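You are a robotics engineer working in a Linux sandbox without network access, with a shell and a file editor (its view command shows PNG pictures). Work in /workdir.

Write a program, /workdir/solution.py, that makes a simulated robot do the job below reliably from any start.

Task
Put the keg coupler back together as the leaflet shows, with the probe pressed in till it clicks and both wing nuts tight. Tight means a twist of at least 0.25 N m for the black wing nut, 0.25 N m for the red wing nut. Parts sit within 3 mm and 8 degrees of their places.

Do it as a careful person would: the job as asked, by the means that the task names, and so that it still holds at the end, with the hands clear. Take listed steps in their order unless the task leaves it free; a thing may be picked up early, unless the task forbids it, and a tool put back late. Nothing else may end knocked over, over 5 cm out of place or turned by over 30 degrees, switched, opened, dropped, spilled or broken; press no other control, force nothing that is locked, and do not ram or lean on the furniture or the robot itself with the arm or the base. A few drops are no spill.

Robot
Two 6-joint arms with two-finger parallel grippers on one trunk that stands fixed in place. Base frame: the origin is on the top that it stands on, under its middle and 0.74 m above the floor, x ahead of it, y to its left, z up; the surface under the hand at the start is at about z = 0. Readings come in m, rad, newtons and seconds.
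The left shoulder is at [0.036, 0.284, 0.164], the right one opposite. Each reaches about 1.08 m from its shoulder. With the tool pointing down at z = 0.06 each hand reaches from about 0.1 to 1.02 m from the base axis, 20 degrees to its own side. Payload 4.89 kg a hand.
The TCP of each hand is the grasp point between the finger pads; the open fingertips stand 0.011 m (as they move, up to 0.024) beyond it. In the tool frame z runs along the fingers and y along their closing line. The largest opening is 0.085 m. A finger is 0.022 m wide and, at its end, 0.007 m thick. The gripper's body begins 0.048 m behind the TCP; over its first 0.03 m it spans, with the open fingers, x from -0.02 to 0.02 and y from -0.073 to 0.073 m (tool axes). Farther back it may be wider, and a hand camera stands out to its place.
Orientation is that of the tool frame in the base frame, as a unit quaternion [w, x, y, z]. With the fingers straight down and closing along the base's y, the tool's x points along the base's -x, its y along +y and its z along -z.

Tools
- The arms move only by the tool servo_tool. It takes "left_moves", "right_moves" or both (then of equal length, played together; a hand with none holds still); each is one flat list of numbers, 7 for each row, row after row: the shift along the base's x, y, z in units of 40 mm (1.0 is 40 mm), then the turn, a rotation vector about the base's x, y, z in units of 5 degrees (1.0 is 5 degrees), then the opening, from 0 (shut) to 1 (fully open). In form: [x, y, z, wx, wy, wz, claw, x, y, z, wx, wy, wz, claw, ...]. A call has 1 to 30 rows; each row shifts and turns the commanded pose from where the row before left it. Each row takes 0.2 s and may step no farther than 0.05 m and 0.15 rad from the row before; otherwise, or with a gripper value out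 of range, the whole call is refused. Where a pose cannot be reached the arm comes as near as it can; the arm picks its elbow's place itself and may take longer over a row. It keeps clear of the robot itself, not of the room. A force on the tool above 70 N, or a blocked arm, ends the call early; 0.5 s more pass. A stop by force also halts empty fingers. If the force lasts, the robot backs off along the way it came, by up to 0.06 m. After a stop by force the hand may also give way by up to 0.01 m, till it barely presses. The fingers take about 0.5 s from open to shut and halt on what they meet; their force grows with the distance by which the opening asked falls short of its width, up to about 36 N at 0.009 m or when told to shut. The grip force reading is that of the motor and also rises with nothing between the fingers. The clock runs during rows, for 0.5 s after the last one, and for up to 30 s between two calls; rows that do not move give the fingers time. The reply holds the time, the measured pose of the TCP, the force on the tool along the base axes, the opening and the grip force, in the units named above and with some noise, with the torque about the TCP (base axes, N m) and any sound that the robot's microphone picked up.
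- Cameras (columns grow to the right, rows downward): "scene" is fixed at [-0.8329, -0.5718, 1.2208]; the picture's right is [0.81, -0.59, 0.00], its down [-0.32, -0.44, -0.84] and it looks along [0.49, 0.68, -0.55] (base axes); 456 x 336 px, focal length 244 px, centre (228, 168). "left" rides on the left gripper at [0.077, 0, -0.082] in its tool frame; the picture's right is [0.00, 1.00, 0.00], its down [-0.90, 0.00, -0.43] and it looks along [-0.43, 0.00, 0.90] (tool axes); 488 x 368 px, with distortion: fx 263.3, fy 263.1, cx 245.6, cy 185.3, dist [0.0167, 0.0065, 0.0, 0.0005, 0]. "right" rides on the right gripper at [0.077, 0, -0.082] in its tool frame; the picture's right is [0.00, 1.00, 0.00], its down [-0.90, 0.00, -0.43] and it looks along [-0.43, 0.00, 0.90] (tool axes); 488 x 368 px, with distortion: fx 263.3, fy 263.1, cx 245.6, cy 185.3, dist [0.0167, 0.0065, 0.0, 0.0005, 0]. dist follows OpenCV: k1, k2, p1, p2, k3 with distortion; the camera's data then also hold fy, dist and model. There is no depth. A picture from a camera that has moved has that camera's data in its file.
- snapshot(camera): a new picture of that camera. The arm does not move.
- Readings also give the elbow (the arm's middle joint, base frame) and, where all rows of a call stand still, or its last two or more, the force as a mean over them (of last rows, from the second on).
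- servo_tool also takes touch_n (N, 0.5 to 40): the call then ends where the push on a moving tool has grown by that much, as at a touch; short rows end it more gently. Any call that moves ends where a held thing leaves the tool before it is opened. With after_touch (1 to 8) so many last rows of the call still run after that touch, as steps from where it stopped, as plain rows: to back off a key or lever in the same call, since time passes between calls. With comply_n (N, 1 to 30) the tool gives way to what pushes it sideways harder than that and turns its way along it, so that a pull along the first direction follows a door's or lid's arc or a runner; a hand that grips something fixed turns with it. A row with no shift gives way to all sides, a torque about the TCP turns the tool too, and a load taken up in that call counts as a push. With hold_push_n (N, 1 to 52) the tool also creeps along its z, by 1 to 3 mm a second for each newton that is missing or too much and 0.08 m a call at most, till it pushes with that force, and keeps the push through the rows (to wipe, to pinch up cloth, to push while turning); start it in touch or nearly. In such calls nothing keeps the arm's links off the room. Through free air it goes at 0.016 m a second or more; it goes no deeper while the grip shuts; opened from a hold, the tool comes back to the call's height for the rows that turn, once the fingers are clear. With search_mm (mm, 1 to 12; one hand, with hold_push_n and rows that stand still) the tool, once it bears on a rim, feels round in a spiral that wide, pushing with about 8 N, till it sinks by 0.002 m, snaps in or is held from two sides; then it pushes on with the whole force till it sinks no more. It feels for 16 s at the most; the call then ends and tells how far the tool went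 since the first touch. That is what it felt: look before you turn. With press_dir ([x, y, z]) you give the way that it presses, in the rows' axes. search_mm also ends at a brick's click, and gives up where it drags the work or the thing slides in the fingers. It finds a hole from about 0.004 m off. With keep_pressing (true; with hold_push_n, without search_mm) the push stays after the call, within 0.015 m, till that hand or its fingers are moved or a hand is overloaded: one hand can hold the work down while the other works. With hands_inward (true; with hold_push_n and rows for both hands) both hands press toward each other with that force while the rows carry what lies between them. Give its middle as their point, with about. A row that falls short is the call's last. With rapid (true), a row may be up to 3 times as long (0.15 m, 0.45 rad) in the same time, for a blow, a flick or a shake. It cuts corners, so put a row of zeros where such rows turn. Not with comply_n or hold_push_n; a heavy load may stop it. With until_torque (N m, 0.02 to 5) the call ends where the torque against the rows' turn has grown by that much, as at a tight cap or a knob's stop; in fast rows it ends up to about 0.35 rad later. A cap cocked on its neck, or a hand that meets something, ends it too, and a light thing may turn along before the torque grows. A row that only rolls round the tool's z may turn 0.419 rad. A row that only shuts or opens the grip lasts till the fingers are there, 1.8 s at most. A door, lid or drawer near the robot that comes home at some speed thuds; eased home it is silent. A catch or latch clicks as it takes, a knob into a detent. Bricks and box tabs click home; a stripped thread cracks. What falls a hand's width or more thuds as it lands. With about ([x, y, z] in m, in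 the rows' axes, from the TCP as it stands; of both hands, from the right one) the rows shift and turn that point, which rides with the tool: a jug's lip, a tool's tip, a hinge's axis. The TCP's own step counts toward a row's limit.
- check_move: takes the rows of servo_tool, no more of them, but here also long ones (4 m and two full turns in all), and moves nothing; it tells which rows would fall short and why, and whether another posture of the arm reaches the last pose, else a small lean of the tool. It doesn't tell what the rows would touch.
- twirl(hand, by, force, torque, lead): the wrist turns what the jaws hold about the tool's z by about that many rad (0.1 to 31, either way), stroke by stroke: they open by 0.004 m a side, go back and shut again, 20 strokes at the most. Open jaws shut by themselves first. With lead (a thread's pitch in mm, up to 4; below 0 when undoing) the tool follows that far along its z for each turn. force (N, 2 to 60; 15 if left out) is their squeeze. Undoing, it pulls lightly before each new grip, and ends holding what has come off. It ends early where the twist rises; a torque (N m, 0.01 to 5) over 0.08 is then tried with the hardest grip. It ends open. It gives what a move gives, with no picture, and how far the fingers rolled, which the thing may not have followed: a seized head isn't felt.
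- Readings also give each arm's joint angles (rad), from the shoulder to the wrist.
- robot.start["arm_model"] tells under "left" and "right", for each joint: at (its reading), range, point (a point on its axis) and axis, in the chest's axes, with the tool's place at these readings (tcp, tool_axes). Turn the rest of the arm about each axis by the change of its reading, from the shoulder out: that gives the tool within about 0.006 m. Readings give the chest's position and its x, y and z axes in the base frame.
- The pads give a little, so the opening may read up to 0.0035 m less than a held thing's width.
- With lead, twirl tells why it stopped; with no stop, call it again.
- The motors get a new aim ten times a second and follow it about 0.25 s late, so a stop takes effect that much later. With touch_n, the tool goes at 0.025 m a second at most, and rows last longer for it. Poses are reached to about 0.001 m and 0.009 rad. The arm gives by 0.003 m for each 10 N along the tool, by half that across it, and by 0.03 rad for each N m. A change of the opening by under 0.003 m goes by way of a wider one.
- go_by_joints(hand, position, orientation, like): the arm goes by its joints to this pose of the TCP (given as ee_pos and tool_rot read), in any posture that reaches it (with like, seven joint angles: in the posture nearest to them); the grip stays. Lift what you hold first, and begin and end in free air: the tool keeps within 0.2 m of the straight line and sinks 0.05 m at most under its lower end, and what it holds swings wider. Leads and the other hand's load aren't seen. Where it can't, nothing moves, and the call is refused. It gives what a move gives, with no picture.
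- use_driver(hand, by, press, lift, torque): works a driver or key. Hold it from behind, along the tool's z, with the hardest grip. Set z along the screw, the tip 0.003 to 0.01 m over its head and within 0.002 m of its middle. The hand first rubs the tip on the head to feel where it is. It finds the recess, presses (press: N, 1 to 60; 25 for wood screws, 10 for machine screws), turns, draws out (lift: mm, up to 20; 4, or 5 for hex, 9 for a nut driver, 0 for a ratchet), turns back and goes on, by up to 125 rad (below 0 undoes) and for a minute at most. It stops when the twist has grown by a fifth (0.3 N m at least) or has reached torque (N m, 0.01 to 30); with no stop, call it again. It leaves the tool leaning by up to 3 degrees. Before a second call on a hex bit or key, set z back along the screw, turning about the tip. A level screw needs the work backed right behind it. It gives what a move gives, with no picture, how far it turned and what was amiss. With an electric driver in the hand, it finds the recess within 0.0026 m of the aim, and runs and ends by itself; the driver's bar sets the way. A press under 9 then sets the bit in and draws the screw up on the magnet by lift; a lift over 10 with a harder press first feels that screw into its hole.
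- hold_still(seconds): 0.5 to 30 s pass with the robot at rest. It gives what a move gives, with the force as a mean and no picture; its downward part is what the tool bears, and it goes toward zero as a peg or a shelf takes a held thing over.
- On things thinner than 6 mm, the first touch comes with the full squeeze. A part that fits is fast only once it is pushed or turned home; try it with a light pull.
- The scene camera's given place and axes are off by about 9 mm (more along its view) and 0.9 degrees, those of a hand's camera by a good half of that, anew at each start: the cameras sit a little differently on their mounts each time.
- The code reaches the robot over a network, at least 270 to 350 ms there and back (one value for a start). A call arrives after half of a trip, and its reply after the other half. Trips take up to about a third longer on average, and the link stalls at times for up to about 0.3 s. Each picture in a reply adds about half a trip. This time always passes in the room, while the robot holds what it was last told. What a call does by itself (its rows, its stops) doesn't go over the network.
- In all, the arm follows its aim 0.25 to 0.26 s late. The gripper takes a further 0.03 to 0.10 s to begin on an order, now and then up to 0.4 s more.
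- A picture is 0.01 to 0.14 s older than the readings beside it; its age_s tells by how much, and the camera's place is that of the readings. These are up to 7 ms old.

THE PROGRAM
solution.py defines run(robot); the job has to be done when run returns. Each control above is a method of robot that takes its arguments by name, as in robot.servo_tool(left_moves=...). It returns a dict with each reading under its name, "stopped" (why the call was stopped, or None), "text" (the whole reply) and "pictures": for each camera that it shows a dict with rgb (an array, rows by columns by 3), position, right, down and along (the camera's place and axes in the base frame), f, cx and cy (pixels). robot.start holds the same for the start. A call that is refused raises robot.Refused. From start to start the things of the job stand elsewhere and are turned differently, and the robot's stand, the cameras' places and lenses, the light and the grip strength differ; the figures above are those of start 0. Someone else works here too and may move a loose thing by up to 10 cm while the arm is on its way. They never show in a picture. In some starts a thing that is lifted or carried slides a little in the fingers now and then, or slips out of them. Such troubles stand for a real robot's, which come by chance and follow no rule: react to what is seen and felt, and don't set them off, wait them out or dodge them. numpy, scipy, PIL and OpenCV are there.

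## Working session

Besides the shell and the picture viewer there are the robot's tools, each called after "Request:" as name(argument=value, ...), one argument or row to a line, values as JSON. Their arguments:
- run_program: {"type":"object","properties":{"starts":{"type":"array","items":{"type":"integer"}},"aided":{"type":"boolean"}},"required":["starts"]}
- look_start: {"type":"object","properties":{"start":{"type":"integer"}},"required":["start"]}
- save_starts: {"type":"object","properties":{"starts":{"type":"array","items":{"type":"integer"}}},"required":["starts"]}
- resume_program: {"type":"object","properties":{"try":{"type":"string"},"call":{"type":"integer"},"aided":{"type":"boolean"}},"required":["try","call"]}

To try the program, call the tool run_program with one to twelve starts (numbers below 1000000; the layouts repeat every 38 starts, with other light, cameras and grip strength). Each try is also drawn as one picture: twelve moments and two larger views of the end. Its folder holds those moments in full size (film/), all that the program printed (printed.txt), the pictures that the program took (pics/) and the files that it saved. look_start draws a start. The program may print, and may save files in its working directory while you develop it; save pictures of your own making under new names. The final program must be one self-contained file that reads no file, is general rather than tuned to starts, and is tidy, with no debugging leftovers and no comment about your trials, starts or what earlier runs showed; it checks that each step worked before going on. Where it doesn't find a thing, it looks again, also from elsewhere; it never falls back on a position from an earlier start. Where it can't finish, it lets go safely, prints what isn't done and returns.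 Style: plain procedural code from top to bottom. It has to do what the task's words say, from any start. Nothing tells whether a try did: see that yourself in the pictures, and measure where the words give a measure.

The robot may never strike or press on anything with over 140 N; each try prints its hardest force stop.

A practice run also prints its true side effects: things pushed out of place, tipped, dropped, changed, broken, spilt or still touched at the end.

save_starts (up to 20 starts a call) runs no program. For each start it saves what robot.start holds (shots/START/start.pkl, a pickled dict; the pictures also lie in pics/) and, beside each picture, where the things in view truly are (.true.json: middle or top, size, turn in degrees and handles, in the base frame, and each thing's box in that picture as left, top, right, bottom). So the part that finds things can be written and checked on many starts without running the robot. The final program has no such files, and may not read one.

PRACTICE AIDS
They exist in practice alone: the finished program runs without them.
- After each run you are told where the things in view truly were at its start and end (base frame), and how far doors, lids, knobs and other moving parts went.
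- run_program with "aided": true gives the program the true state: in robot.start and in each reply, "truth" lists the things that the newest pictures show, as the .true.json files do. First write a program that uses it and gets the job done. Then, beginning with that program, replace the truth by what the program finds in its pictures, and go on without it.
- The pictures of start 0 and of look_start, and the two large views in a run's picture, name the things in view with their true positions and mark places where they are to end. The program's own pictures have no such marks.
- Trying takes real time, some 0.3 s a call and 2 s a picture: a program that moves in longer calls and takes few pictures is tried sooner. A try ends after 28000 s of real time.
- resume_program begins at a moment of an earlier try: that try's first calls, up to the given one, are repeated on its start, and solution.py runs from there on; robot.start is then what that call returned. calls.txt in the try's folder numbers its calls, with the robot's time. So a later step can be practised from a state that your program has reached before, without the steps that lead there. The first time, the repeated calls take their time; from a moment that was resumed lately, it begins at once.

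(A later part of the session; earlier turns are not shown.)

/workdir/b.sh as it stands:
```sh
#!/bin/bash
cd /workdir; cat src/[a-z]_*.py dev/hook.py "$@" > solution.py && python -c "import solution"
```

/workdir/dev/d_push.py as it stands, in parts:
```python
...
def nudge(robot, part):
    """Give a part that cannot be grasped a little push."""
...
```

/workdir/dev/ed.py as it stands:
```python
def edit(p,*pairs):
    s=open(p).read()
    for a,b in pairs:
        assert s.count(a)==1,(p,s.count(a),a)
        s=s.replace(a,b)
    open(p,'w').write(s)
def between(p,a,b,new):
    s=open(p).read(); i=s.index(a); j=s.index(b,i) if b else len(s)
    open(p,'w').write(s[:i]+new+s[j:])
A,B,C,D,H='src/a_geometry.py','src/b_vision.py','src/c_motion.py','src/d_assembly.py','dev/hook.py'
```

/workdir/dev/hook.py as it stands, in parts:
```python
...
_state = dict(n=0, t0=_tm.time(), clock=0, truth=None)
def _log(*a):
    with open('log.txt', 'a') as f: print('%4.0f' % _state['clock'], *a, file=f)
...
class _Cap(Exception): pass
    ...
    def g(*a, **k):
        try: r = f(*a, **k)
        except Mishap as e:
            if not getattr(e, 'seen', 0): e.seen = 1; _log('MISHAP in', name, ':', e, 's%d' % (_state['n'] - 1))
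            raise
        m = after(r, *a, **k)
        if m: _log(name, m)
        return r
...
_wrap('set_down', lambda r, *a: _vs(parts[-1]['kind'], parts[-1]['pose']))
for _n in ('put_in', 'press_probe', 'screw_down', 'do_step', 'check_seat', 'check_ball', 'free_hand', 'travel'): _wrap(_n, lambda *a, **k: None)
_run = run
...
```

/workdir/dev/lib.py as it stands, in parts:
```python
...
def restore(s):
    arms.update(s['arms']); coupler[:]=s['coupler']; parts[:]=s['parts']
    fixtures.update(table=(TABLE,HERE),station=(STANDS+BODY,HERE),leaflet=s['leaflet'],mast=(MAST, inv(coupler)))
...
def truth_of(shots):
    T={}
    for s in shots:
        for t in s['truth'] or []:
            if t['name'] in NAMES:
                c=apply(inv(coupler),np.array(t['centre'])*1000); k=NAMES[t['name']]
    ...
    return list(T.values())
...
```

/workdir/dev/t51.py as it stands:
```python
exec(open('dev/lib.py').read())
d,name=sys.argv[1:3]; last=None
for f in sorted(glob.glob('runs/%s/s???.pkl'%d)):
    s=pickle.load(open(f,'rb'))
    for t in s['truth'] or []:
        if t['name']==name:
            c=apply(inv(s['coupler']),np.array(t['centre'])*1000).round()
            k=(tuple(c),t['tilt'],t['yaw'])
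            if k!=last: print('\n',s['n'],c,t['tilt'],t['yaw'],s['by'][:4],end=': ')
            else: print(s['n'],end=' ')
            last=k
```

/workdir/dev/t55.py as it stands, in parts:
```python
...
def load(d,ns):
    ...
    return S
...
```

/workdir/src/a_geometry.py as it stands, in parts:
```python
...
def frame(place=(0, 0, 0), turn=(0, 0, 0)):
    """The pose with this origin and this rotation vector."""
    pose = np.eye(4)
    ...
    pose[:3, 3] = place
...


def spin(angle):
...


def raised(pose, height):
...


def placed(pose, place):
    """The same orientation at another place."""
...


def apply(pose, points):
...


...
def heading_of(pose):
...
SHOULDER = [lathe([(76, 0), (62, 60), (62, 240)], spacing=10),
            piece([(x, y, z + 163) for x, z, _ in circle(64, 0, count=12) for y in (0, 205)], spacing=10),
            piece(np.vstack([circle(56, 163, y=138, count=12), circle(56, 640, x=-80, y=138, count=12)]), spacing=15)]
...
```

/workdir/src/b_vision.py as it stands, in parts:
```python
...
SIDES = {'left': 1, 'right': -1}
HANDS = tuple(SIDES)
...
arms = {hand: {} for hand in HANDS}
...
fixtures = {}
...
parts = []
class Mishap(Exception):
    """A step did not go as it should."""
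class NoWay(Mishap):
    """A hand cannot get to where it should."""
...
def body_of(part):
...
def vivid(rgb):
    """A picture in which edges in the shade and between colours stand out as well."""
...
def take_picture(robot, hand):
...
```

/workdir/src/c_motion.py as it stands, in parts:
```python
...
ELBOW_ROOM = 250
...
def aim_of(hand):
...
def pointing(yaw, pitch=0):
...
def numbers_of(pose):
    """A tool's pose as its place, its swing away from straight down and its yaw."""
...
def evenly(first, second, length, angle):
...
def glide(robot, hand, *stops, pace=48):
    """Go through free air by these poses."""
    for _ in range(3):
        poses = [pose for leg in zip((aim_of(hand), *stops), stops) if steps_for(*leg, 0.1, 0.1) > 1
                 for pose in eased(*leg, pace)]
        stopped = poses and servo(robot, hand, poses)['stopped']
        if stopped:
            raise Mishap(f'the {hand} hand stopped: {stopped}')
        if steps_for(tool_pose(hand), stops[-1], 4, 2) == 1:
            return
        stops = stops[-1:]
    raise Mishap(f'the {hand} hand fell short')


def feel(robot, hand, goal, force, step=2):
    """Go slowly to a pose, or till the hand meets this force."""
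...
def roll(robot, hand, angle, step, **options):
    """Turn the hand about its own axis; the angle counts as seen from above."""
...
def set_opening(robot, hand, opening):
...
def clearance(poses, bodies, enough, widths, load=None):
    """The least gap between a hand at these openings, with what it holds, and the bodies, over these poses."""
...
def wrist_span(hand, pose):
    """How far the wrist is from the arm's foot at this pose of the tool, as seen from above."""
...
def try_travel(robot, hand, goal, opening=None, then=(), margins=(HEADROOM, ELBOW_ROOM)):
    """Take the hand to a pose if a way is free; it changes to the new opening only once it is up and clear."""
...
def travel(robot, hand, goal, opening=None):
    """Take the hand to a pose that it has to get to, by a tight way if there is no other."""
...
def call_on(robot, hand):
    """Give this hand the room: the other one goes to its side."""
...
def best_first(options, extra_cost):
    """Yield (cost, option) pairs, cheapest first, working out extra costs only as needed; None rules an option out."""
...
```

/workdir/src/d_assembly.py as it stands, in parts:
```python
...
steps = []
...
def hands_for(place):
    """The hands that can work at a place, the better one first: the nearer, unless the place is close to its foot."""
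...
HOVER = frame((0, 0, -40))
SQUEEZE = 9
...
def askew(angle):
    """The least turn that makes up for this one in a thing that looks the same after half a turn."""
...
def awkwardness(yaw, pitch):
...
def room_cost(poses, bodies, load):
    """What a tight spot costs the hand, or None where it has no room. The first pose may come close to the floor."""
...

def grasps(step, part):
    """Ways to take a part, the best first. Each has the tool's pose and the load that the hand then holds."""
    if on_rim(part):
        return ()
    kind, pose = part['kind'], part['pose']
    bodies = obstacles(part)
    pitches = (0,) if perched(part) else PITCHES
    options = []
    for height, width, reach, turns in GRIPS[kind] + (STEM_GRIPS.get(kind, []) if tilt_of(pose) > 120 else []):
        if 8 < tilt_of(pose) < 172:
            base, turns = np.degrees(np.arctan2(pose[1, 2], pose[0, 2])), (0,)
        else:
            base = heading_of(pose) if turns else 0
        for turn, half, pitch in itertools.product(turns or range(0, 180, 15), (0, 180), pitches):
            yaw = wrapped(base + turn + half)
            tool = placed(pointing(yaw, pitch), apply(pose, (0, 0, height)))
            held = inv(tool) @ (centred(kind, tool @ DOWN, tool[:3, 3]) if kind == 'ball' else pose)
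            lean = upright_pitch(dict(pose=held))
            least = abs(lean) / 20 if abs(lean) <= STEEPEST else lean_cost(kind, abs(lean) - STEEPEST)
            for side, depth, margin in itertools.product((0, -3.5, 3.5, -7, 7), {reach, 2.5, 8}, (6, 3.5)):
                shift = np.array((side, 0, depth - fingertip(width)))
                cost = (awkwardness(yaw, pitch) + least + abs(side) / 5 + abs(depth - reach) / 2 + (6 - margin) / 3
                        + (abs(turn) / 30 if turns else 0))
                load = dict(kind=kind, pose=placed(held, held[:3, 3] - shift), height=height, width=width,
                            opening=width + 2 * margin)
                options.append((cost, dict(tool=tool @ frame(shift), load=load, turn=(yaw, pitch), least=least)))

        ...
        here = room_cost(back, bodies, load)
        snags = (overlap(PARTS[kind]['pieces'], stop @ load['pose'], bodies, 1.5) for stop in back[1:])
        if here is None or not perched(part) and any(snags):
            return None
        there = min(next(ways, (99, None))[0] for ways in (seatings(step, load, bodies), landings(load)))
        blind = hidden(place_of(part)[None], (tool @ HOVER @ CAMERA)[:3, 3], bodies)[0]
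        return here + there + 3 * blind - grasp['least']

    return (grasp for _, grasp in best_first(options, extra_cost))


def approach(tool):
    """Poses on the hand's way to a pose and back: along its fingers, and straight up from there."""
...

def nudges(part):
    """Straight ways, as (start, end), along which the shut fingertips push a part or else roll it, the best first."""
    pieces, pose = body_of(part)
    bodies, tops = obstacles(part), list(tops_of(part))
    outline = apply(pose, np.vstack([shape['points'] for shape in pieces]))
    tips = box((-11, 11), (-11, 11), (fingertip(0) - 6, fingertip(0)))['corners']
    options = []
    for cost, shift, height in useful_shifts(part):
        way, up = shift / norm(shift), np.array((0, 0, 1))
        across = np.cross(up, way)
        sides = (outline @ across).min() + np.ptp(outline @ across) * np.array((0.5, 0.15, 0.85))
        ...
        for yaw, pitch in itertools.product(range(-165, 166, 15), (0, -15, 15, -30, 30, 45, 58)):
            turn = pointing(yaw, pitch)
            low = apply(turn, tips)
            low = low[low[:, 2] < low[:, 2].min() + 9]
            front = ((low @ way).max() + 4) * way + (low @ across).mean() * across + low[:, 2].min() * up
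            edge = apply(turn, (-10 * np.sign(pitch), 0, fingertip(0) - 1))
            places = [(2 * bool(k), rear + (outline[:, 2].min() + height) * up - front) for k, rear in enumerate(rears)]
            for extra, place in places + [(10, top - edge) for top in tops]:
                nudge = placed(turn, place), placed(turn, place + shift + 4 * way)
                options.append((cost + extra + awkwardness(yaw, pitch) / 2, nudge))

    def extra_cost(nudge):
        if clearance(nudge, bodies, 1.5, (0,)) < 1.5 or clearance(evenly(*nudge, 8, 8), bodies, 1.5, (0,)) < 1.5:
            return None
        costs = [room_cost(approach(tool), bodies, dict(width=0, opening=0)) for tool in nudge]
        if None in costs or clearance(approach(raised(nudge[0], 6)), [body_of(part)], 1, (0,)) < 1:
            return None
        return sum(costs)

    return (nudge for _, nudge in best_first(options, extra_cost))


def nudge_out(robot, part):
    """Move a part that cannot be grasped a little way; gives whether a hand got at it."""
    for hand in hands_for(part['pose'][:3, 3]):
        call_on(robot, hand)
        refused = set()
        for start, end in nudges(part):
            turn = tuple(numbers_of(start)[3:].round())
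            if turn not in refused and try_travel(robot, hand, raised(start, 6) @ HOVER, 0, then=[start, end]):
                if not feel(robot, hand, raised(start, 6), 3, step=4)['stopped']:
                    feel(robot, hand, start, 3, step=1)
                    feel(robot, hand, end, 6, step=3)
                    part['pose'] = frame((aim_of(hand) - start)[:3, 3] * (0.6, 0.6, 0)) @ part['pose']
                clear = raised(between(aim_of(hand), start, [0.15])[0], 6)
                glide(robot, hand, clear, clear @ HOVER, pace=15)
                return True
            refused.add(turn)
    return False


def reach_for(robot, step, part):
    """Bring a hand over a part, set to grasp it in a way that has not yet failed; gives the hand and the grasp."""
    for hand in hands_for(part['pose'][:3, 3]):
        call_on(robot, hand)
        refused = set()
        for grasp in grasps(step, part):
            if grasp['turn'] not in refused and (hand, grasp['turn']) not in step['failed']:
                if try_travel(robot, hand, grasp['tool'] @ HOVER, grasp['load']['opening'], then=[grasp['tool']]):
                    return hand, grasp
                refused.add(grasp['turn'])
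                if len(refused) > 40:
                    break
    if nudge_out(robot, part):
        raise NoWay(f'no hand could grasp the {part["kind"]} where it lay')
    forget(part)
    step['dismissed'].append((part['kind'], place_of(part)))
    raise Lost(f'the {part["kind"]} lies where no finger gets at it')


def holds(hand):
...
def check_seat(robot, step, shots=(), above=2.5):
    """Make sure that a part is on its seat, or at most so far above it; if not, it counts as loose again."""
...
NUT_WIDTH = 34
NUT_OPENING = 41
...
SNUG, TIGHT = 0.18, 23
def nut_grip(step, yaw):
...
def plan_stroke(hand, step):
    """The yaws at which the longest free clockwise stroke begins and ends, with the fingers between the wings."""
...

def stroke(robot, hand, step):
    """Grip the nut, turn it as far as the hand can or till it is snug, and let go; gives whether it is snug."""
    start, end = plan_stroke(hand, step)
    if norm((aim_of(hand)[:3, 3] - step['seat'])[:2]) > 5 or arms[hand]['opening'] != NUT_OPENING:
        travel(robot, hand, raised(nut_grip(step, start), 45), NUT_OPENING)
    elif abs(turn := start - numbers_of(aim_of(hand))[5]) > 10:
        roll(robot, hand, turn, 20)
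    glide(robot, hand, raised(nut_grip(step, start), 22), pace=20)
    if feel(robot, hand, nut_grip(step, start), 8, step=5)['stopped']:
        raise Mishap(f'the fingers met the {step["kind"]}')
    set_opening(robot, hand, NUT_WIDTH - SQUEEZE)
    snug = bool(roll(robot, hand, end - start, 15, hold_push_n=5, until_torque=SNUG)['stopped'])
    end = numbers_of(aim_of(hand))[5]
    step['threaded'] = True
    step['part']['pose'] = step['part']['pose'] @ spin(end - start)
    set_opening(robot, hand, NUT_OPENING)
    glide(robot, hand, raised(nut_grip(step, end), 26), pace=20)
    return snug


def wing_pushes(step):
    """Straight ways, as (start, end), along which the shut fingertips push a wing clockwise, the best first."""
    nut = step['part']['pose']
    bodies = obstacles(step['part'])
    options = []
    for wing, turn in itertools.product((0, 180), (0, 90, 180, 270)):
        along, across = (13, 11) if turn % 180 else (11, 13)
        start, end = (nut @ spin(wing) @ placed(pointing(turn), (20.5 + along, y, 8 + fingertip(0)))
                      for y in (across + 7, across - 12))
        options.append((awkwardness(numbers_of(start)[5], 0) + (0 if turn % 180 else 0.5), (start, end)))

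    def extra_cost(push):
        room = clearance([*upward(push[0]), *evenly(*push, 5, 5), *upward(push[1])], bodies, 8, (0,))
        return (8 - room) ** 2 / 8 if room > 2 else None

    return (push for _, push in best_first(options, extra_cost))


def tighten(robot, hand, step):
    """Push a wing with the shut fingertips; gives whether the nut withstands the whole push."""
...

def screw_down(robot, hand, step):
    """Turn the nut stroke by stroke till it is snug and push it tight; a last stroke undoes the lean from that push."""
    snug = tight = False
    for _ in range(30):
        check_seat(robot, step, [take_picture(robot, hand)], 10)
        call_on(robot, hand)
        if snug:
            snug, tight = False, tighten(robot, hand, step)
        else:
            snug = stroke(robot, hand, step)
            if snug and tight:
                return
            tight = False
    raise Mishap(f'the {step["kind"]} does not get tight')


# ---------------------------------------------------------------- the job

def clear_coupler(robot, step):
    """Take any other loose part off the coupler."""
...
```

```bash
cd /workdir; cp -r src dev/src_039; grep -n "class Mishap" -A12 src/*.py | head -30
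cat > /tmp/e1.py <<'EOF'
exec(open('dev/ed.py').read())
edit(C, ("    raise Mishap(f'the {hand} hand fell short')", "    raise NoWay(f'the {hand} hand fell short')"))
edit(D,
('''def grasps(step, part):
    """Ways to take a part, the best first. Each has the tool's pose and the load that the hand then holds."""
''', '''def cramped(hand, tool):
    return min(wrist_span(hand, tool), wrist_span(hand, tool @ HOVER)) < ELBOW_ROOM


def grasps(hand, step, part):
    """Untried ways to take a part, the best first. Each has the tool's pose and the load that the hand then holds."""
'''),
('''            tool = placed(pointing(yaw, pitch), apply(pose, (0, 0, height)))
            held =''', '''            tool = placed(pointing(yaw, pitch), apply(pose, (0, 0, height)))
            if cramped(hand, tool) or (hand, (yaw, pitch)) in step['failed']:
                continue
            held ='''),
('''    return (grasp for _, grasp in best_first(options, extra_cost))
''', '''    return (dict(grasp, path=[grasp['tool'] @ HOVER, grasp['tool']], opening=grasp['load']['opening'])
            for _, grasp in best_first(options, extra_cost))
'''),
('''def nudges(part):
    """Straight ways, as (start, end), along which the shut fingertips push a part or else roll it, the best first."""
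''', '''def nudges(hand, part):
    """Straight ways along which the shut fingertips push a part or else roll it, the best first."""
'''),
('''                nudge = placed(turn, place), placed(turn, place + shift + 4 * way)
                options.append((cost + extra + awkwardness(yaw, pitch) / 2, nudge))

    def extra_cost(nudge):
        if clearance(nudge, bodies, 1.5, (0,)) < 1.5 or clearance(evenly(*nudge, 8, 8), bodies, 1.5, (0,)) < 1.5:
            return None
        costs = [room_cost(approach(tool), bodies, dict(width=0, opening=0)) for tool in nudge]
        if None in costs or clearance(approach(raised(nudge[0], 6)), [body_of(part)], 1, (0,)) < 1:
            return None
''', '''                path = [placed(turn, place + 6 * up) @ HOVER, placed(turn, place), placed(turn, place + shift + 4 * way)]
                options.append((cost + extra + awkwardness(yaw, pitch) / 2, dict(turn=(yaw, pitch), path=path, opening=0)))

    def extra_cost(nudge):
        ends = nudge['path'][1:]
        if any(cramped(hand, tool) for tool in ends) or clearance(ends + evenly(*ends, 8, 8), bodies, 1.5, (0,)) < 1.5:
            return None
        costs = [room_cost(approach(tool), bodies, dict(width=0, opening=0)) for tool in ends]
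        if None in costs or clearance(approach(raised(ends[0], 6)), [body_of(part)], 1, (0,)) < 1:
            return None
'''))
between(D, 'def nudge_out(robot, part):', "    if nudge_out(robot, part):", '''def come_over(robot, hand, ways):
    """Bring the hand to the beginning of the first way at a part that it can go; gives that way, or None."""
    refused = set()
    with suppress(NoWay):
        for way in ways:
            if way['turn'] not in refused and try_travel(robot, hand, way['path'][0], way['opening'], way['path'][1:]):
                return way
            refused.add(way['turn'])
            if len(refused) > 40:
                break
    return None


def nudge_out(robot, part):
    """Move a part that cannot be grasped a little way; gives whether a hand got at it."""
    for hand in hands_for(part['pose'][:3, 3]):
        call_on(robot, hand)
        if nudge := come_over(robot, hand, nudges(hand, part)):
            _, start, end = nudge['path']
            if not feel(robot, hand, raised(start, 6), 3, step=4)['stopped']:
                feel(robot, hand, start, 3, step=1)
                feel(robot, hand, end, 6, step=3)
                part['pose'] = frame((aim_of(hand) - start)[:3, 3] * (0.6, 0.6, 0)) @ part['pose']
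            clear = raised(between(aim_of(hand), start, [0.15])[0], 6)
            glide(robot, hand, clear, clear @ HOVER, pace=15)
            return True
    return False


def reach_for(robot, step, part):
    """Bring a hand over a part, set to grasp it; gives the hand and the grasp."""
    for hand in hands_for(part['pose'][:3, 3]):
        call_on(robot, hand)
        if grasp := come_over(robot, hand, grasps(hand, step, part)):
            return hand, grasp
''')
between(D, 'def stroke(robot, hand, step):', 'def wing_pushes(step):', '''def take_hold(robot, hand, step, yaw):
    """Bring the fingers down between the wings and shut them on the nut."""
    if norm((aim_of(hand)[:3, 3] - step['seat'])[:2]) > 5 or arms[hand]['opening'] != NUT_OPENING:
        travel(robot, hand, raised(nut_grip(step, yaw), 45), NUT_OPENING)
    elif abs(turn := yaw - numbers_of(aim_of(hand))[5]) > 10:
        roll(robot, hand, turn, 20)
    glide(robot, hand, raised(nut_grip(step, yaw), 22), pace=20)
    if feel(robot, hand, nut_grip(step, yaw), 8, step=5)['stopped']:
        raise Mishap(f'the fingers met the {step["kind"]}')
    set_opening(robot, hand, NUT_WIDTH - SQUEEZE)


def leave_hold(robot, hand, step):
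    set_opening(robot, hand, NUT_OPENING)
    glide(robot, hand, raised(nut_grip(step, numbers_of(aim_of(hand))[5]), 26), pace=20)


def stroke(robot, hand, step):
    """Grip the nut, turn it as far as the hand can or till it is snug, and let go; gives whether it is snug."""
    start, end = plan_stroke(hand, step)
    take_hold(robot, hand, step, start)
    snug = bool(roll(robot, hand, end - start, 15, hold_push_n=5, until_torque=SNUG)['stopped'])
    step['threaded'] = True
    step['part']['pose'] = step['part']['pose'] @ spin(numbers_of(aim_of(hand))[5] - start)
    leave_hold(robot, hand, step)
    return snug


''')
between(D, 'def screw_down(robot, hand, step):', '# ---------------------------------------------------------------- the job', '''def screw_down(robot, hand, step):
    """Turn the nut stroke by stroke till it is snug, then push it tight."""
    snug = False
    for _ in range(30):
        check_seat(robot, step, [take_picture(robot, hand)], 10)
        call_on(robot, hand)
        if snug and tighten(robot, hand, step):
            return
        snug = False if snug else stroke(robot, hand, step)
    raise Mishap(f'the {step["kind"]} does not get tight')


def straighten(robot, hand, step):
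    """Grip the nut without turning it, so that the probe under it no longer leans from the push on the wing."""
    take_hold(robot, hand, step, askew(heading_of(step['part']['pose'])))
    leave_hold(robot, hand, step)


''')
edit(D, ('''        screw_down(robot, hand, step)
        check_seat(robot, step)
''', '''        screw_down(robot, hand, step)
        if kind == 'black nut':
            straighten(robot, hand, step)
        check_seat(robot, step)
'''))
edit(H, ("for _n in ('put_in',", '''_straighten = straighten
def straighten(robot, hand, step):
    def t():
        take_picture(robot, hand)
        return [(x['name'][:5], apply(inv(coupler), np.array(x['centre']) * 1000).round(1).tolist(), x['tilt'], x['yaw']) for x in _state['truth'] or [] if x['name'] in ('black wing nut', 'brass tailpiece') and x['centre'][2] > .12]
    a = t(); _straighten(robot, hand, step); _log('STRAIGHTEN', a, '->', t())
for _n in ('put_in','''))
EOF
python /tmp/e1.py; awk 'length>120{print FILENAME": "FNR": "length}' src/*.py
```

```text
src/b_vision.py:21:class Mishap(Exception):
src/b_vision.py-22-    """A step did not go as it should."""
src/b_vision.py-23-
src/b_vision.py-24-
src/b_vision.py-25-class NoWay(Mishap):
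src/b_vision.py-26-    """A hand cannot get to where it should."""
src/b_vision.py-27-
src/b_vision.py-28-
src/b_vision.py-29-class Lost(Mishap):
src/b_vision.py-30-    """A part cannot be found or got at."""
src/b_vision.py-31-
src/b_vision.py-32-
src/b_vision.py-33-def body_of(part):
src/d_assembly.py: 322: 121
src/d_assembly.py: 323: 123
```

```bash
cd /workdir; cat > /tmp/e2.py <<'EOF'
exec(open('dev/ed.py').read())
edit(D, ('''                path = [placed(turn, place + 6 * up) @ HOVER, placed(turn, place), placed(turn, place + shift + 4 * way)]
                options.append((cost + extra + awkwardness(yaw, pitch) / 2, dict(turn=(yaw, pitch), path=path, opening=0)))
''', '''                start, end = placed(turn, place), placed(turn, place + shift + 4 * way)
                nudge = dict(turn=(yaw, pitch), path=[raised(start, 6) @ HOVER, start, end], opening=0)
                options.append((cost + extra + awkwardness(yaw, pitch) / 2, nudge))
'''))
EOF
python /tmp/e2.py; awk 'length>120{print FILENAME": "FNR": "length}' src/*.py; ./b.sh
cat > dev/t70.py <<'EOF'
exec(open('dev/lib.py').read())
for n in (107,111):
    s=pickle.load(open('runs/039_start47/s%03d.pkl'%n,'rb')); restore(s)
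    S=[pickle.load(open('runs/039_start47/s%03d.pkl'%m,'rb')) for m in (n-1,n)]
    for x in S: x['rgb']=x['rgb'].astype('f'); x['vivid']=vivid(x['rgb'])
    T=[t for t in truth_of(S) if t[0]=='red nut'][0]
    parts[:]=[p for p in parts if p['fitted']]
    part=dict(kind='red nut',pose=placed(spin(T[2]),T[1]*(1,1,0)),fitted=False); parts.append(part)
    print(apply(coupler,T[1]).round(), hands_for(T[1]))
    for hand in HANDS:
        fixtures['other arm'] = SHOULDER, inv(coupler) @ frame(arms[HANDS[hand=='left']]['foot']) @ np.diag((1, SIDES[hand], 1, 1))
        t=time.time(); G=list(itertools.islice(grasps(hand,steps[7],part),60)); print(hand,'grasps',list(dict.fromkeys((round(g['turn'][0]),g['turn'][1]) for g in G)),round(time.time()-t,1))
        t=time.time(); G=list(itertools.islice(nudges(hand,part),10)); print(hand,'nudges',[g['turn'] for g in G],round(time.time()-t,1))
EOF
python dev/t70.py; grep -n "" runs/039_start47/calls.txt | awk '$2>1425 && $2<1435' | head
```

```text
[105. 285.  12.] ['right', 'left']
left grasps [(-24, 35), (-9, 45), (-39, 35), (-24, 45), (-9, 52), (-39, 45), (6, 52), (-24, 52), (156, -36), (141, -36), (81, -36), (-99, 35)] 2.2
left nudges [(-75, 30), (-75, 45), (-90, 30), (90, -30), (-90, 45), (105, -30), (-45, 30), (-75, 45), (-60, 30), (-135, 45)] 2.0
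right grasps [] 5.3
right nudges [(30, 58), (0, 58), (0, 58), (0, 58), (0, 58), (0, 58), (0, 58), (0, 58), (0, 58), (0, 58)] 15.7
[119. 275.  12.] ['right', 'left']
left grasps [(-5, 35), (10, 45), (-20, 35), (-5, 45), (-80, 25), (10, 52), (-20, 45), (100, -28), (-5, 52), (-80, 35), (-20, 52), (100, -36), (175, -36)] 2.3
left nudges [(-45, 30), (-60, 30), (-60, 30), (-75, 30), (-75, 30), (-90, 30), (90, -30), (-45, 30), (-60, 30), (105, -30)] 2.3
right grasps [] 6.0
right nudges [(30, 58), (30, 58), (30, 58), (30, 58), (30, 58), (30, 58), (15, 58), (15, 58), (30, 58), (30, 58)] 10.7
698:698 1426.5 s servo_tool
699:699 1428.4 s servo_tool
700:700 1429.8 s hold_still
701:701 1430.3 s snapshot
```

Request:
run_program(
  starts=[47,77,78,79,80,81,82,83,84,85,86,87],
  aided=true,
)

```text
start 47: the program ran to its end; ended at 1541 s after 725 calls; force stops 0; side effects: none; picture: runs/040_start47/film.png
truly, at the start (base frame, m): coupler probe middle [0.404, -0.31, 0.04], turned 140.0 degrees; leaflet middle [0.48, 0.083, 0.133], turned -98.0 degrees; spirit level middle [0.75, 0.05, 0.046], turned 90.0 degrees
truly, at the end (base frame, m): brass tailpiece middle [0.215, 0.112, 0.101], turned 8.0 degrees; brass tailpiece middle [0.215, 0.042, 0.145], turned 77.0 degrees; coupler probe middle [0.215, 0.04, 0.086], turned 87.0 degrees; black wing nut middle [0.215, 0.041, 0.129], turned -25.0 degrees; red wing nut middle [0.215, 0.112, 0.085], turned -36.0 degrees; leaflet middle [0.48, 0.083, 0.133], turned -98.0 degrees
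the fingers did not get down to the ball
no hand could grasp the ball where it lay
no hand could grasp the ball where it lay
no hand could grasp the ball where it lay
no hand could grasp the ball where it lay
no hand could grasp the ball where it lay
The coupler is back together.

start 77: the program ran to its end; ended at 1137 s after 572 calls; force stops 0; side effects: none; picture: runs/040_start77/film.png
truly, at the start (base frame, m): ball retainer middle [0.412, -0.303, 0.008], turned 118.0 degrees; leaflet middle [0.617, -0.046, 0.133], turned -91.0 degrees; spirit level middle [0.85, 0.0, 0.046], turned 90.0 degrees
truly, at the end (base frame, m): brass tailpiece middle [0.314, -0.01, 0.145], turned -171.0 degrees; brass tailpiece middle [0.315, 0.063, 0.101], turned 32.0 degrees; coupler probe middle [0.315, -0.01, 0.086], turned 87.0 degrees; black wing nut middle [0.315, -0.009, 0.129], turned -26.0 degrees; red wing nut middle [0.315, 0.062, 0.085], turned 90.0 degrees; leaflet middle [0.617, -0.046, 0.133], turned -91.0 degrees
The coupler is back together.

start 78: the program ran to its end; ended at 1170 s after 607 calls; force stops 0; side effects: none; picture: runs/040_start78/film.png
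truly, at the start (base frame, m): brass tailpiece middle [0.379, -0.41, 0.018], turned -21.0 degrees; coupler probe middle [0.354, -0.237, 0.04], turned 28.0 degrees; red wing nut middle [0.433, -0.045, 0.012], turned -167.0 degrees; leaflet middle [0.603, -0.074, 0.133], turned -87.0 degrees; spirit level middle [0.85, -0.05, 0.046], turned 90.0 degrees
truly, at the end (base frame, m): brass tailpiece middle [0.315, -0.059, 0.145], turned -23.0 degrees; brass tailpiece middle [0.314, 0.012, 0.101], turned -50.0 degrees; coupler probe middle [0.315, -0.06, 0.086], turned 87.0 degrees; black wing nut middle [0.315, -0.059, 0.129], turned -26.0 degrees; red wing nut middle [0.315, 0.012, 0.085], turned -149.0 degrees; leaflet middle [0.603, -0.074, 0.133], turned -87.0 degrees
The coupler is back together.

start 79: the program ran to its end; ended at 1059 s after 554 calls; force stops 0; side effects: none; picture: runs/040_start79/film.png
truly, at the start (base frame, m): red wing nut middle [0.402, 0.052, 0.012], turned -45.0 degrees; leaflet middle [0.582, -0.043, 0.133], turned -97.0 degrees
truly, at the end (base frame, m): brass tailpiece middle [0.314, -0.009, 0.145], turned -17.0 degrees; brass tailpiece middle [0.315, 0.063, 0.101], turned 141.0 degrees; coupler probe middle [0.315, -0.01, 0.086], turned -93.0 degrees; black wing nut middle [0.315, -0.01, 0.129], turned 154.0 degrees; red wing nut middle [0.315, 0.062, 0.085], turned -79.0 degrees; leaflet middle [0.582, -0.043, 0.133], turned -97.0 degrees
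The coupler is back together.

start 80: the program ran to its end; ended at 1298 s after 627 calls; force stops 0; side effects: none; picture: runs/040_start80/film.png
truly, at the start (base frame, m): leaflet middle [0.526, 0.052, 0.133], turned -93.0 degrees; spirit level middle [0.8, 0.1, 0.046], turned 90.0 degrees
truly, at the end (base frame, m): brass tailpiece middle [0.264, 0.09, 0.145], turned 159.0 degrees; brass tailpiece middle [0.265, 0.162, 0.101], turned -76.0 degrees; coupler probe middle [0.265, 0.09, 0.086], turned -93.0 degrees; black wing nut middle [0.265, 0.09, 0.129], turned -23.0 degrees; red wing nut middle [0.265, 0.162, 0.085], turned 101.0 degrees; leaflet middle [0.526, 0.052, 0.133], turned -93.0 degrees
The coupler is back together.

start 81: the program ran to its end; ended at 1316 s after 676 calls; force stops 0; side effects: none; picture: runs/040_start81/film.png
truly, at the start (base frame, m): ball retainer middle [0.366, -0.169, 0.008], turned 121.0 degrees; brass tailpiece middle [0.351, -0.359, 0.018], turned 178.0 degrees; coupler probe middle [0.413, -0.255, 0.04], turned -101.0 degrees; black wing nut middle [0.173, -0.033, 0.012], turned -125.0 degrees; red wing nut middle [0.406, 0.012, 0.012], turned 146.0 degrees; leaflet middle [0.592, 0.02, 0.133], turned -98.0 degrees; spirit level middle [0.85, 0.0, 0.046], turned 90.0 degrees
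truly, at the end (base frame, m): brass tailpiece middle [0.316, -0.009, 0.145], turned 175.0 degrees; brass tailpiece middle [0.315, 0.062, 0.101], turned 179.0 degrees; coupler probe middle [0.315, -0.01, 0.086], turned -93.0 degrees; black wing nut middle [0.315, -0.01, 0.129], turned -26.0 degrees; red wing nut middle [0.315, 0.062, 0.085], turned -155.0 degrees; leaflet middle [0.592, 0.02, 0.133], turned -98.0 degrees
the pictures of the coupler do not agree
the right hand stopped: stopped in row 11 (right hand): the held thing left the tool; the commanded pose is now the measured one
The coupler is back together.

start 82: the program ran to its end; ended at 1153 s after 573 calls; force stops 0; side effects: none; picture: runs/040_start82/film.png
truly, at the start (base frame, m): ball retainer middle [0.342, -0.012, 0.008], turned -93.0 degrees; coupler probe middle [0.315, -0.153, 0.04], turned 45.0 degrees; leaflet middle [0.508, 0.134, 0.133], turned -97.0 degrees
truly, at the end (base frame, m): brass tailpiece middle [0.265, 0.112, 0.101], turned 49.0 degrees; brass tailpiece middle [0.265, 0.041, 0.145], turned -103.0 degrees; coupler probe middle [0.265, 0.04, 0.086], turned 87.0 degrees; black wing nut middle [0.265, 0.041, 0.129], turned 154.0 degrees; red wing nut middle [0.265, 0.112, 0.085], turned 98.0 degrees; leaflet middle [0.508, 0.134, 0.133], turned -97.0 degrees
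The coupler is back together.

start 83: the program ran to its end; ended at 1100 s after 568 calls; force stops 0; side effects: none; picture: runs/040_start83/film.png
truly, at the start (base frame, m): leaflet middle [0.572, 0.07, 0.133], turned -94.0 degrees; spirit level middle [0.85, 0.05, 0.046], turned 90.0 degrees
truly, at the end (base frame, m): brass tailpiece middle [0.315, 0.04, 0.145], turned -38.0 degrees; brass tailpiece middle [0.315, 0.113, 0.101], turned 92.0 degrees; coupler probe middle [0.315, 0.04, 0.086], turned 87.0 degrees; black wing nut middle [0.315, 0.04, 0.129], turned 156.0 degrees; red wing nut middle [0.315, 0.112, 0.085], turned -79.0 degrees; leaflet middle [0.572, 0.07, 0.133], turned -94.0 degrees
The coupler is back together.

start 84: the program ran to its end; ended at 1168 s after 577 calls; force stops 0; side effects: none; picture: runs/040_start84/film.png
truly, at the start (base frame, m): brass tailpiece middle [0.344, -0.213, 0.018], turned -8.0 degrees; brass tailpiece middle [0.32, 0.22, 0.008], turned 76.0 degrees; black wing nut middle [0.349, -0.131, 0.012], turned 120.0 degrees; red wing nut middle [0.339, 0.001, 0.012], turned -12.0 degrees; leaflet middle [0.517, 0.101, 0.133], turned -93.0 degrees
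truly, at the end (base frame, m): brass tailpiece middle [0.265, -0.009, 0.145], turned -11.0 degrees; brass tailpiece middle [0.265, 0.062, 0.101], turned 130.0 degrees; coupler probe middle [0.265, -0.01, 0.086], turned -93.0 degrees; black wing nut middle [0.265, -0.009, 0.129], turned 156.0 degrees; red wing nut middle [0.265, 0.062, 0.085], turned 40.0 degrees; leaflet middle [0.517, 0.101, 0.133], turned -93.0 degrees
the tailpiece has to be taken in another grip
The coupler is back together.

start 85: the program ran to its end; ended at 1157 s after 585 calls; force stops 0; side effects: none; picture: runs/040_start85/film.png
truly, at the start (base frame, m): coupler probe middle [0.403, -0.31, 0.04], turned 140.0 degrees; black wing nut middle [0.307, 0.129, 0.012], turned -77.0 degrees; red wing nut middle [0.137, 0.211, 0.012], turned -9.0 degrees; leaflet middle [0.48, 0.083, 0.133], turned -98.0 degrees; spirit level middle [0.75, 0.05, 0.046], turned 90.0 degrees
truly, at the end (base frame, m): brass tailpiece middle [0.214, 0.041, 0.145], turned 4.0 degrees; brass tailpiece middle [0.215, 0.112, 0.101], turned 66.0 degrees; coupler probe middle [0.215, 0.04, 0.086], turned 87.0 degrees; black wing nut middle [0.215, 0.041, 0.129], turned -42.0 degrees; red wing nut middle [0.215, 0.112, 0.085], turned -21.0 degrees; leaflet middle [0.48, 0.083, 0.133], turned -98.0 degrees
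The coupler is back together.

start 86: the program ran to its end; ended at 1088 s after 559 calls; force stops 0; side effects: none; picture: runs/040_start86/film.png
truly, at the start (base frame, m): black wing nut middle [0.4, -0.147, 0.012], turned -43.0 degrees; leaflet middle [0.588, 0.015, 0.133], turned -95.0 degrees; spirit level middle [0.85, 0.0, 0.046], turned 90.0 degrees
truly, at the end (base frame, m): brass tailpiece middle [0.315, -0.009, 0.145], turned -39.0 degrees; brass tailpiece middle [0.315, 0.062, 0.101], turned -35.0 degrees; coupler probe middle [0.315, -0.01, 0.086], turned -93.0 degrees; black wing nut middle [0.315, -0.009, 0.129], turned -25.0 degrees; red wing nut middle [0.315, 0.062, 0.085], turned -80.0 degrees; leaflet middle [0.588, 0.015, 0.133], turned -95.0 degrees
The coupler is back together.

start 87: the program ran to its end; ended at 1217 s after 613 calls; force stops 0; side effects: none; picture: runs/040_start87/film.png
truly, at the start (base frame, m): leaflet middle [0.552, 0.086, 0.133], turned -93.0 degrees; spirit level middle [0.8, 0.1, 0.046], turned 90.0 degrees
truly, at the end (base frame, m): brass tailpiece middle [0.266, 0.162, 0.101], turned -117.0 degrees; brass tailpiece middle [0.265, 0.091, 0.145], turned 137.0 degrees; coupler probe middle [0.265, 0.09, 0.086], turned 87.0 degrees; black wing nut middle [0.265, 0.091, 0.129], turned 154.0 degrees; red wing nut middle [0.265, 0.162, 0.085], turned 100.0 degrees; leaflet middle [0.552, 0.086, 0.133], turned -93.0 degrees
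The coupler is back together.
```

```bash
cd /workdir; cp solution.py dev/sol_040.py; grep -H STRAIGHTEN runs/040_*/log.txt | sed 's/runs.040_//; s/.log.txt//' | cut -c1-260; grep -H "tighten\|snug 1" runs/040_*/log.txt | sed 's/runs.040_//; s/.log.txt//' | tr '\n' ';' | cut -c1-3500
```

```text
start47:1038 STRAIGHTEN [('brass', [-0.2, 1.8, 145.0], 1, 77.0), ('black', [-0.2, 0.8, 129.0], 1, -26.0)] -> [('brass', [-0.2, 1.8, 145.0], 1, 77.0), ('black', [-0.2, 0.8, 129.0], 1, -25.0)]
start77: 661 STRAIGHTEN [('brass', [-0.0, 0.7, 145.0], 1, -171.0), ('black', [-0.0, 0.7, 129.0], 1, -26.0)] -> [('brass', [-1.0, -0.3, 145.0], 1, -171.0), ('black', [-0.0, 0.7, 129.0], 1, -26.0)]
start78: 636 STRAIGHTEN [('brass', [-0.2, 1.8, 145.0], 1, -23.0), ('black', [-0.2, 0.8, 129.0], 1, -26.0)] -> [('brass', [-0.2, 0.8, 145.0], 0, -23.0), ('black', [-0.2, 0.8, 129.0], 0, -26.0)]
start79: 601 STRAIGHTEN [('brass', [-0.2, 1.8, 145.0], 1, -17.0), ('black', [-0.2, 0.8, 129.0], 1, 154.0)] -> [('brass', [-1.2, 0.8, 145.0], 0, -17.0), ('black', [-0.2, -0.2, 129.0], 0, 154.0)]
start80: 813 STRAIGHTEN [('brass', [-1.3, 0.9, 145.0], 1, 159.0), ('black', [-0.3, 0.9, 129.0], 1, -23.0)] -> [('brass', [-1.3, -0.1, 145.0], 0, 159.0), ('black', [-0.3, -0.1, 129.0], 0, -23.0)]
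start81: 822 STRAIGHTEN [('brass', [0.8, 1.7, 145.0], 1, 175.0), ('black', [-0.2, 0.7, 129.0], 1, -25.0)] -> [('brass', [0.8, 0.7, 145.0], 0, 175.0), ('black', [-0.2, -0.3, 129.0], 0, -26.0)]
start82: 667 STRAIGHTEN [('brass', [0.1, 0.8, 145.0], 1, -103.0), ('black', [0.1, 0.8, 129.0], 1, 154.0)] -> [('brass', [0.1, 0.8, 145.0], 1, -103.0), ('black', [0.1, 0.8, 129.0], 1, 154.0)]
start83: 635 STRAIGHTEN [('brass', [-0.2, 0.8, 145.0], 1, -38.0), ('black', [-0.2, 0.8, 129.0], 1, 156.0)] -> [('brass', [-0.2, -0.2, 145.0], 0, -38.0), ('black', [-0.2, -0.2, 129.0], 0, 156.0)]
start84: 616 STRAIGHTEN [('brass', [-0.2, 2.0, 145.0], 1, -11.0), ('black', [-0.2, 1.0, 129.0], 1, 156.0)] -> [('brass', [-0.2, 1.0, 145.0], 1, -11.0), ('black', [-0.2, 1.0, 129.0], 1, 156.0)]
start85: 642 STRAIGHTEN [('brass', [-1.1, 1.9, 145.0], 1, 4.0), ('black', [-0.1, 0.9, 129.0], 1, -42.0)] -> [('brass', [-1.1, 0.9, 145.0], 1, 4.0), ('black', [-0.1, 0.9, 129.0], 1, -42.0)]
start86: 600 STRAIGHTEN [('brass', [-0.1, 0.7, 145.0], 1, -39.0), ('black', [-0.1, 0.7, 129.0], 1, -25.0)] -> [('brass', [-0.1, 0.7, 145.0], 1, -39.0), ('black', [-0.1, 0.7, 129.0], 1, -25.0)]
start87: 743 STRAIGHTEN [('brass', [-0.3, 1.9, 145.0], 1, 137.0), ('black', [-0.3, 0.9, 129.0], 1, 154.0)] -> [('brass', [-0.3, 0.9, 145.0], 1, 137.0), ('black', [-0.3, 0.9, 129.0], 1, 154.0)]
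start47: 996 stroke 15..-165 ended -2 snug 1;start47:1018 tighten yaw -16 tight 1;start47:1486 stroke 153..27 ended 132 snug 1;start47:1512 tighten yaw -34 tight 1;start77: 597 stroke 15..-165 ended -4 snug 1;start77: 641 tighten yaw -17 tight 1;start77:1081 stroke 153..27 ended 78 snug 1;start77:1107 tighten yaw -85 tight 1;start78: 579 stroke 75..-105 ended -4 snug 1;start78: 616 tighten yaw -17 tight 1;start78:1054 stroke 81..27 ended 75 snug 1;start78:1075 tighten yaw 49 tight 0;start78:1124 stroke 72..27 ended 68 snug 1;start78:1145 tighten yaw 33 tight 1;start79: 560 stroke 75..-105 ended -2 snug 1;start79: 581 tighten yaw -17 tight 1;start79:1012 stroke -27..-153 ended -95 snug 1;start79:1034 tighten yaw -74 tight 1;start80: 770 stroke 75..-105 ended -1 snug 1;start80: 791 tighten yaw -14 tight 1;start80:1247 stroke -27..-153 ended -88 snug 1;start80:1269 tighten yaw -72 tight 1;start81: 779 stroke 75..-105 ended -2 snug 1;start81: 801 tighten yaw -15 tight 1;start81:1267 stroke 78..27 ended 66 snug 1;start81:1290 tighten yaw 36 tight 1;start82: 624 stroke 15..-165 ended -2 snug 1;start82: 646 tighten yaw -17 tight 1;start82:1097 stroke 153..27 ended 87 snug 1;start82:1123 tighten yaw -78 tight 1;start83: 593 stroke 15..-165 ended -1 snug 1;start83: 615 tighten yaw -15 tight 1;start83:1047 stroke 153..27 ended 89 snug 1;start83:1073 tighten yaw -77 tight 1;start84: 573 stroke 75..-105 ended -3 snug 1;start84: 595 tighten yaw -18 tight 1;start84:1117 stroke -27..-153 ended -151 snug 1;start84:1144 tighten yaw 49 tight 1;start85: 599 stroke 15..-165 ended -17 snug 1;start85: 622 tighten yaw -32 tight 1;start85:1102 stroke 138..27 ended 127 snug 1;start85:1128 tighten yaw -4 tight 1;start86: 558 stroke 75..-105 ended -2 snug 1;start86: 580 tighten yaw -17 tight 1;start86:1040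 stroke -27..-153 ended -91 snug 1;start86:1060 tighten yaw -76 tight 1;start87: 611 stroke 72..-105 ended -5 snug 1;start87: 634 tighten yaw -5 tight 0;start87: 679 stroke 165..-105 ended 163 snug 1;start87: 722 tighten yaw -16 tight 1;start87:1166 stroke -27..-153 ended -91 snug 1;start87:1187 tighten yaw -75 tight 1;
```

```bash
cd /workdir; grep -n -i "ball\|nudge" runs/040_start47/log.txt | cut -c1-230; echo; head -12 runs/040_start81/log.txt | cut -c1-200; python dev/t51.py 040_start47 "check ball"
```

```text
10: 234 locate ball s21 0.67 mid [ -34.7 -297.1    5.9] T0 Y0 err [-0.6  0.1 -0.1] true T0 Y167 known 8 real 689
13: 262 MISHAP in pick_up : the fingers did not get down to the ball s22
14: 284 locate ball s24 0.67 mid [ -34.6 -297.     5.9] T0 Y0 err [-0.5  0.2 -0.1] true T0 Y167 known 8 real 740
15: 327 nudge_out mid [ -31.7 -279.9    5.9] T0 Y0 err [ 2.5 17.2 -0.1] true T0 Y167 [array([ -13., -294.,   69.,    0.,   30.,   -0.]), array([ 185., -330.,  370.,    0.,    0.,   -0.])]
16: 327 MISHAP in reach_for : no hand could grasp the ball where it lay s24
17: 344 locate ball s26 0.60 mid [ -28.7 -279.8    5.9] T0 Y0 err [-0.6  0.3 -0.1] true T138 Y150 known 8 real 796
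18: 385 nudge_out mid [ -26.9 -270.4    5.9] T0 Y0 err [ 1.3  9.8 -0.1] true T138 Y150 [array([ -13., -286.,   70.,   -0.,   30.,    0.]), array([ 185., -330.,  370.,    0.,    0.,   -0.])]
19: 385 MISHAP in reach_for : no hand could grasp the ball where it lay s26
20: 402 locate ball s28 0.64 mid [ -29.3 -268.1    5.9] T0 Y0 err [-0.1  0.  -0.1] true T107 Y122 known 8 real 862
21: 441 nudge_out mid [ -27.6 -258.6    5.9] T0 Y0 err [ 1.5  9.5 -0.1] true T107 Y122 [array([ -14., -274.,   69.,    0.,   30.,   -0.]), array([ 185., -330.,  370.,    0.,    0.,   -0.])]
22: 441 MISHAP in reach_for : no hand could grasp the ball where it lay s28
23: 458 locate ball s30 0.63 mid [ -30.3 -260.7    5.9] T0 Y0 err [-0.1 -0.5 -0.1] true T46 Y-95 known 8 real 919
24: 499 nudge_out mid [ -28.6 -251.     5.9] T0 Y0 err [ 1.5  9.1 -0.1] true T46 Y-95 [array([ -15., -267.,   69.,    0.,   30.,   -0.]), array([ 185., -330.,  370.,    0.,    0.,   -0.])]
25: 499 MISHAP in reach_for : no hand could grasp the ball where it lay s30
26: 515 locate ball s32 0.63 mid [ -28.8 -259.6    5.9] T0 Y0 err [-0.7 -0.4 -0.1] true T27 Y-103 known 8 real 979
27: 561 nudge_out mid [ -27.2 -250.1    5.9] T0 Y0 err [ 1.   9.1 -0.1] true T27 Y-103 [array([ -13., -266.,   69.,    0.,   30.,    0.]), array([ 185., -330.,  370.,    0.,    0.,   -0.])]
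28: 561 MISHAP in reach_for : no hand could grasp the ball where it lay s32
29: 577 locate ball s34 0.71 mid [ -38.3 -231.3    5.9] T0 Y0 err [-0.2 -0.1 -0.1] true T126 Y135 known 8 real 1052

  94 MISHAP in get_bearings : the pictures of the coupler do not agree s13
 226 get_bearings [315.17  -9.67] real 279
 270 locate probe s35 0.79 mid [  98.4 -245.8   40. ] T0 Y79 err [ 0.8 -0.3 -0. ] true T0 Y-101 known 8 real 652
 293 reach_for right yaw 0 pitch 0 open 36 held [ 0.   0.  14.1]
 307 pick_up w24.1 g38 held [ 0.5  0.  81.4]
 314 regard_load s37 0.56 held [ 1.2  0.2 82.8] yaw 11 mid [  1.   -0.  151.2] T1 Y91 err [ 1.1  0.3 -0.8] true T1 Y-90
 322 servo [3]  asked foot [ 0.5 -0.4 72. ] F[-1.  0. -2.] T-0.02 w24.1 []
 327 seen_on_seat s38 ok 0.65 foot 72.8 mid [  0.    0.  112.8] T0 Y90 err [ 0.2  0.3 -0.2] true T1 Y-91
 348 servo [34]  asked tcp [  0.9  -0.1 124.3] F[1. 0. 2.] T0.00 w24.5 ['heard: snap']
 376 locate ball s41 0.74 mid [ -52.3 -334.4    5.9] T0 Y0 err [ 0.3 -0.1 -0.1] true T0 Y8 known 8 real 749
 387 reach_for right yaw 0 pitch 15 open 24 held [-7.   0.  20.5]
 401 pick_up w11.6 g35 held [-6.4  0.  27.1]

 2 [ 181. -257.    6.] 0 167.0 ['overview', 'get_bearings', 'g', 'run']: 3 4 5 
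 6 [ -34. -299.    6.] 0 167.0 ['look_at', 'get_bearings', 'g', 'run']: 
 7 [ -34. -297.    6.] 0 167.0 ['look_at', 'get_bearings', 'g', 'run']: 8 9 13 14 15 16 17 18 20 21 22 23 24 
 25 [ -28. -280.    6.] 138 150.0 ['look_at', 'look_round', 'locate', 'g']: 26 
 27 [ -29. -268.    6.] 107 122.0 ['look_at', 'look_round', 'locate', 'g']: 28 
 29 [ -30. -260.    6.] 46 -95.0 ['look_at', 'look_round', 'locate', 'g']: 30 
 31 [ -28. -259.    6.] 27 -103.0 ['look_at', 'look_round', 'locate', 'g']: 32 
 33 [ -38. -231.    6.] 126 135.0 ['look_at', 'look_round', 'locate', 'g']: 34 35 
 36 [ -1.  -1. 156.] 129 134.0 ['regard_load', 'g', 'put_in', 'g']: 
 37 [ -1.   1. 106.] 132 133.0 ['look_at', 'look_into_probe', 'check_ball', 'g']: 38 39 40 41 
 42 [  1.  -0. 106.] 128 138.0 ['do_step', 'g', 'assemble', 'run']: 43 44 45 46 47 48 49 50 51 
 52 [ -1.  -0. 106.] 136 133.0 ['screw_down', 'g', 'do_step', 'g']: 
 53 [ -2.  -0. 106.] 140 130.0 ['screw_down', 'g', 'do_step', 'g']: 54 55 
 56 [ -1.  -1. 106.] 145 137.0 ['screw_down', 'g', 'do_step', 'g']: 
 57 [ -0.  -1. 106.] 145 136.0 ['screw_down', 'g', 'do_step', 'g']: 
 58 [ -0.   1. 106.] 131 140.0 ['screw_down', 'g', 'do_step', 'g']: 59 60 
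 61 [ -0.  -1. 106.] 144 137.0 ['screw_down', 'g', 'do_step', 'g']: 
 62 [ -0.  -1. 106.] 148 136.0 ['screw_down', 'g', 'do_step', 'g']: 
 63 [ -0.   1. 106.] 131 149.0 ['screw_down', 'g', 'do_step', 'g']: 
 64 [ -0.   2. 106.] 127 142.0 ['t', 'straighten', 'do_step', 'g']: 
 65 [ -0.   2. 106.] 130 138.0 ['t', 'straighten', 'do_step', 'g']: 66 67 68 69 70 71 72 
```

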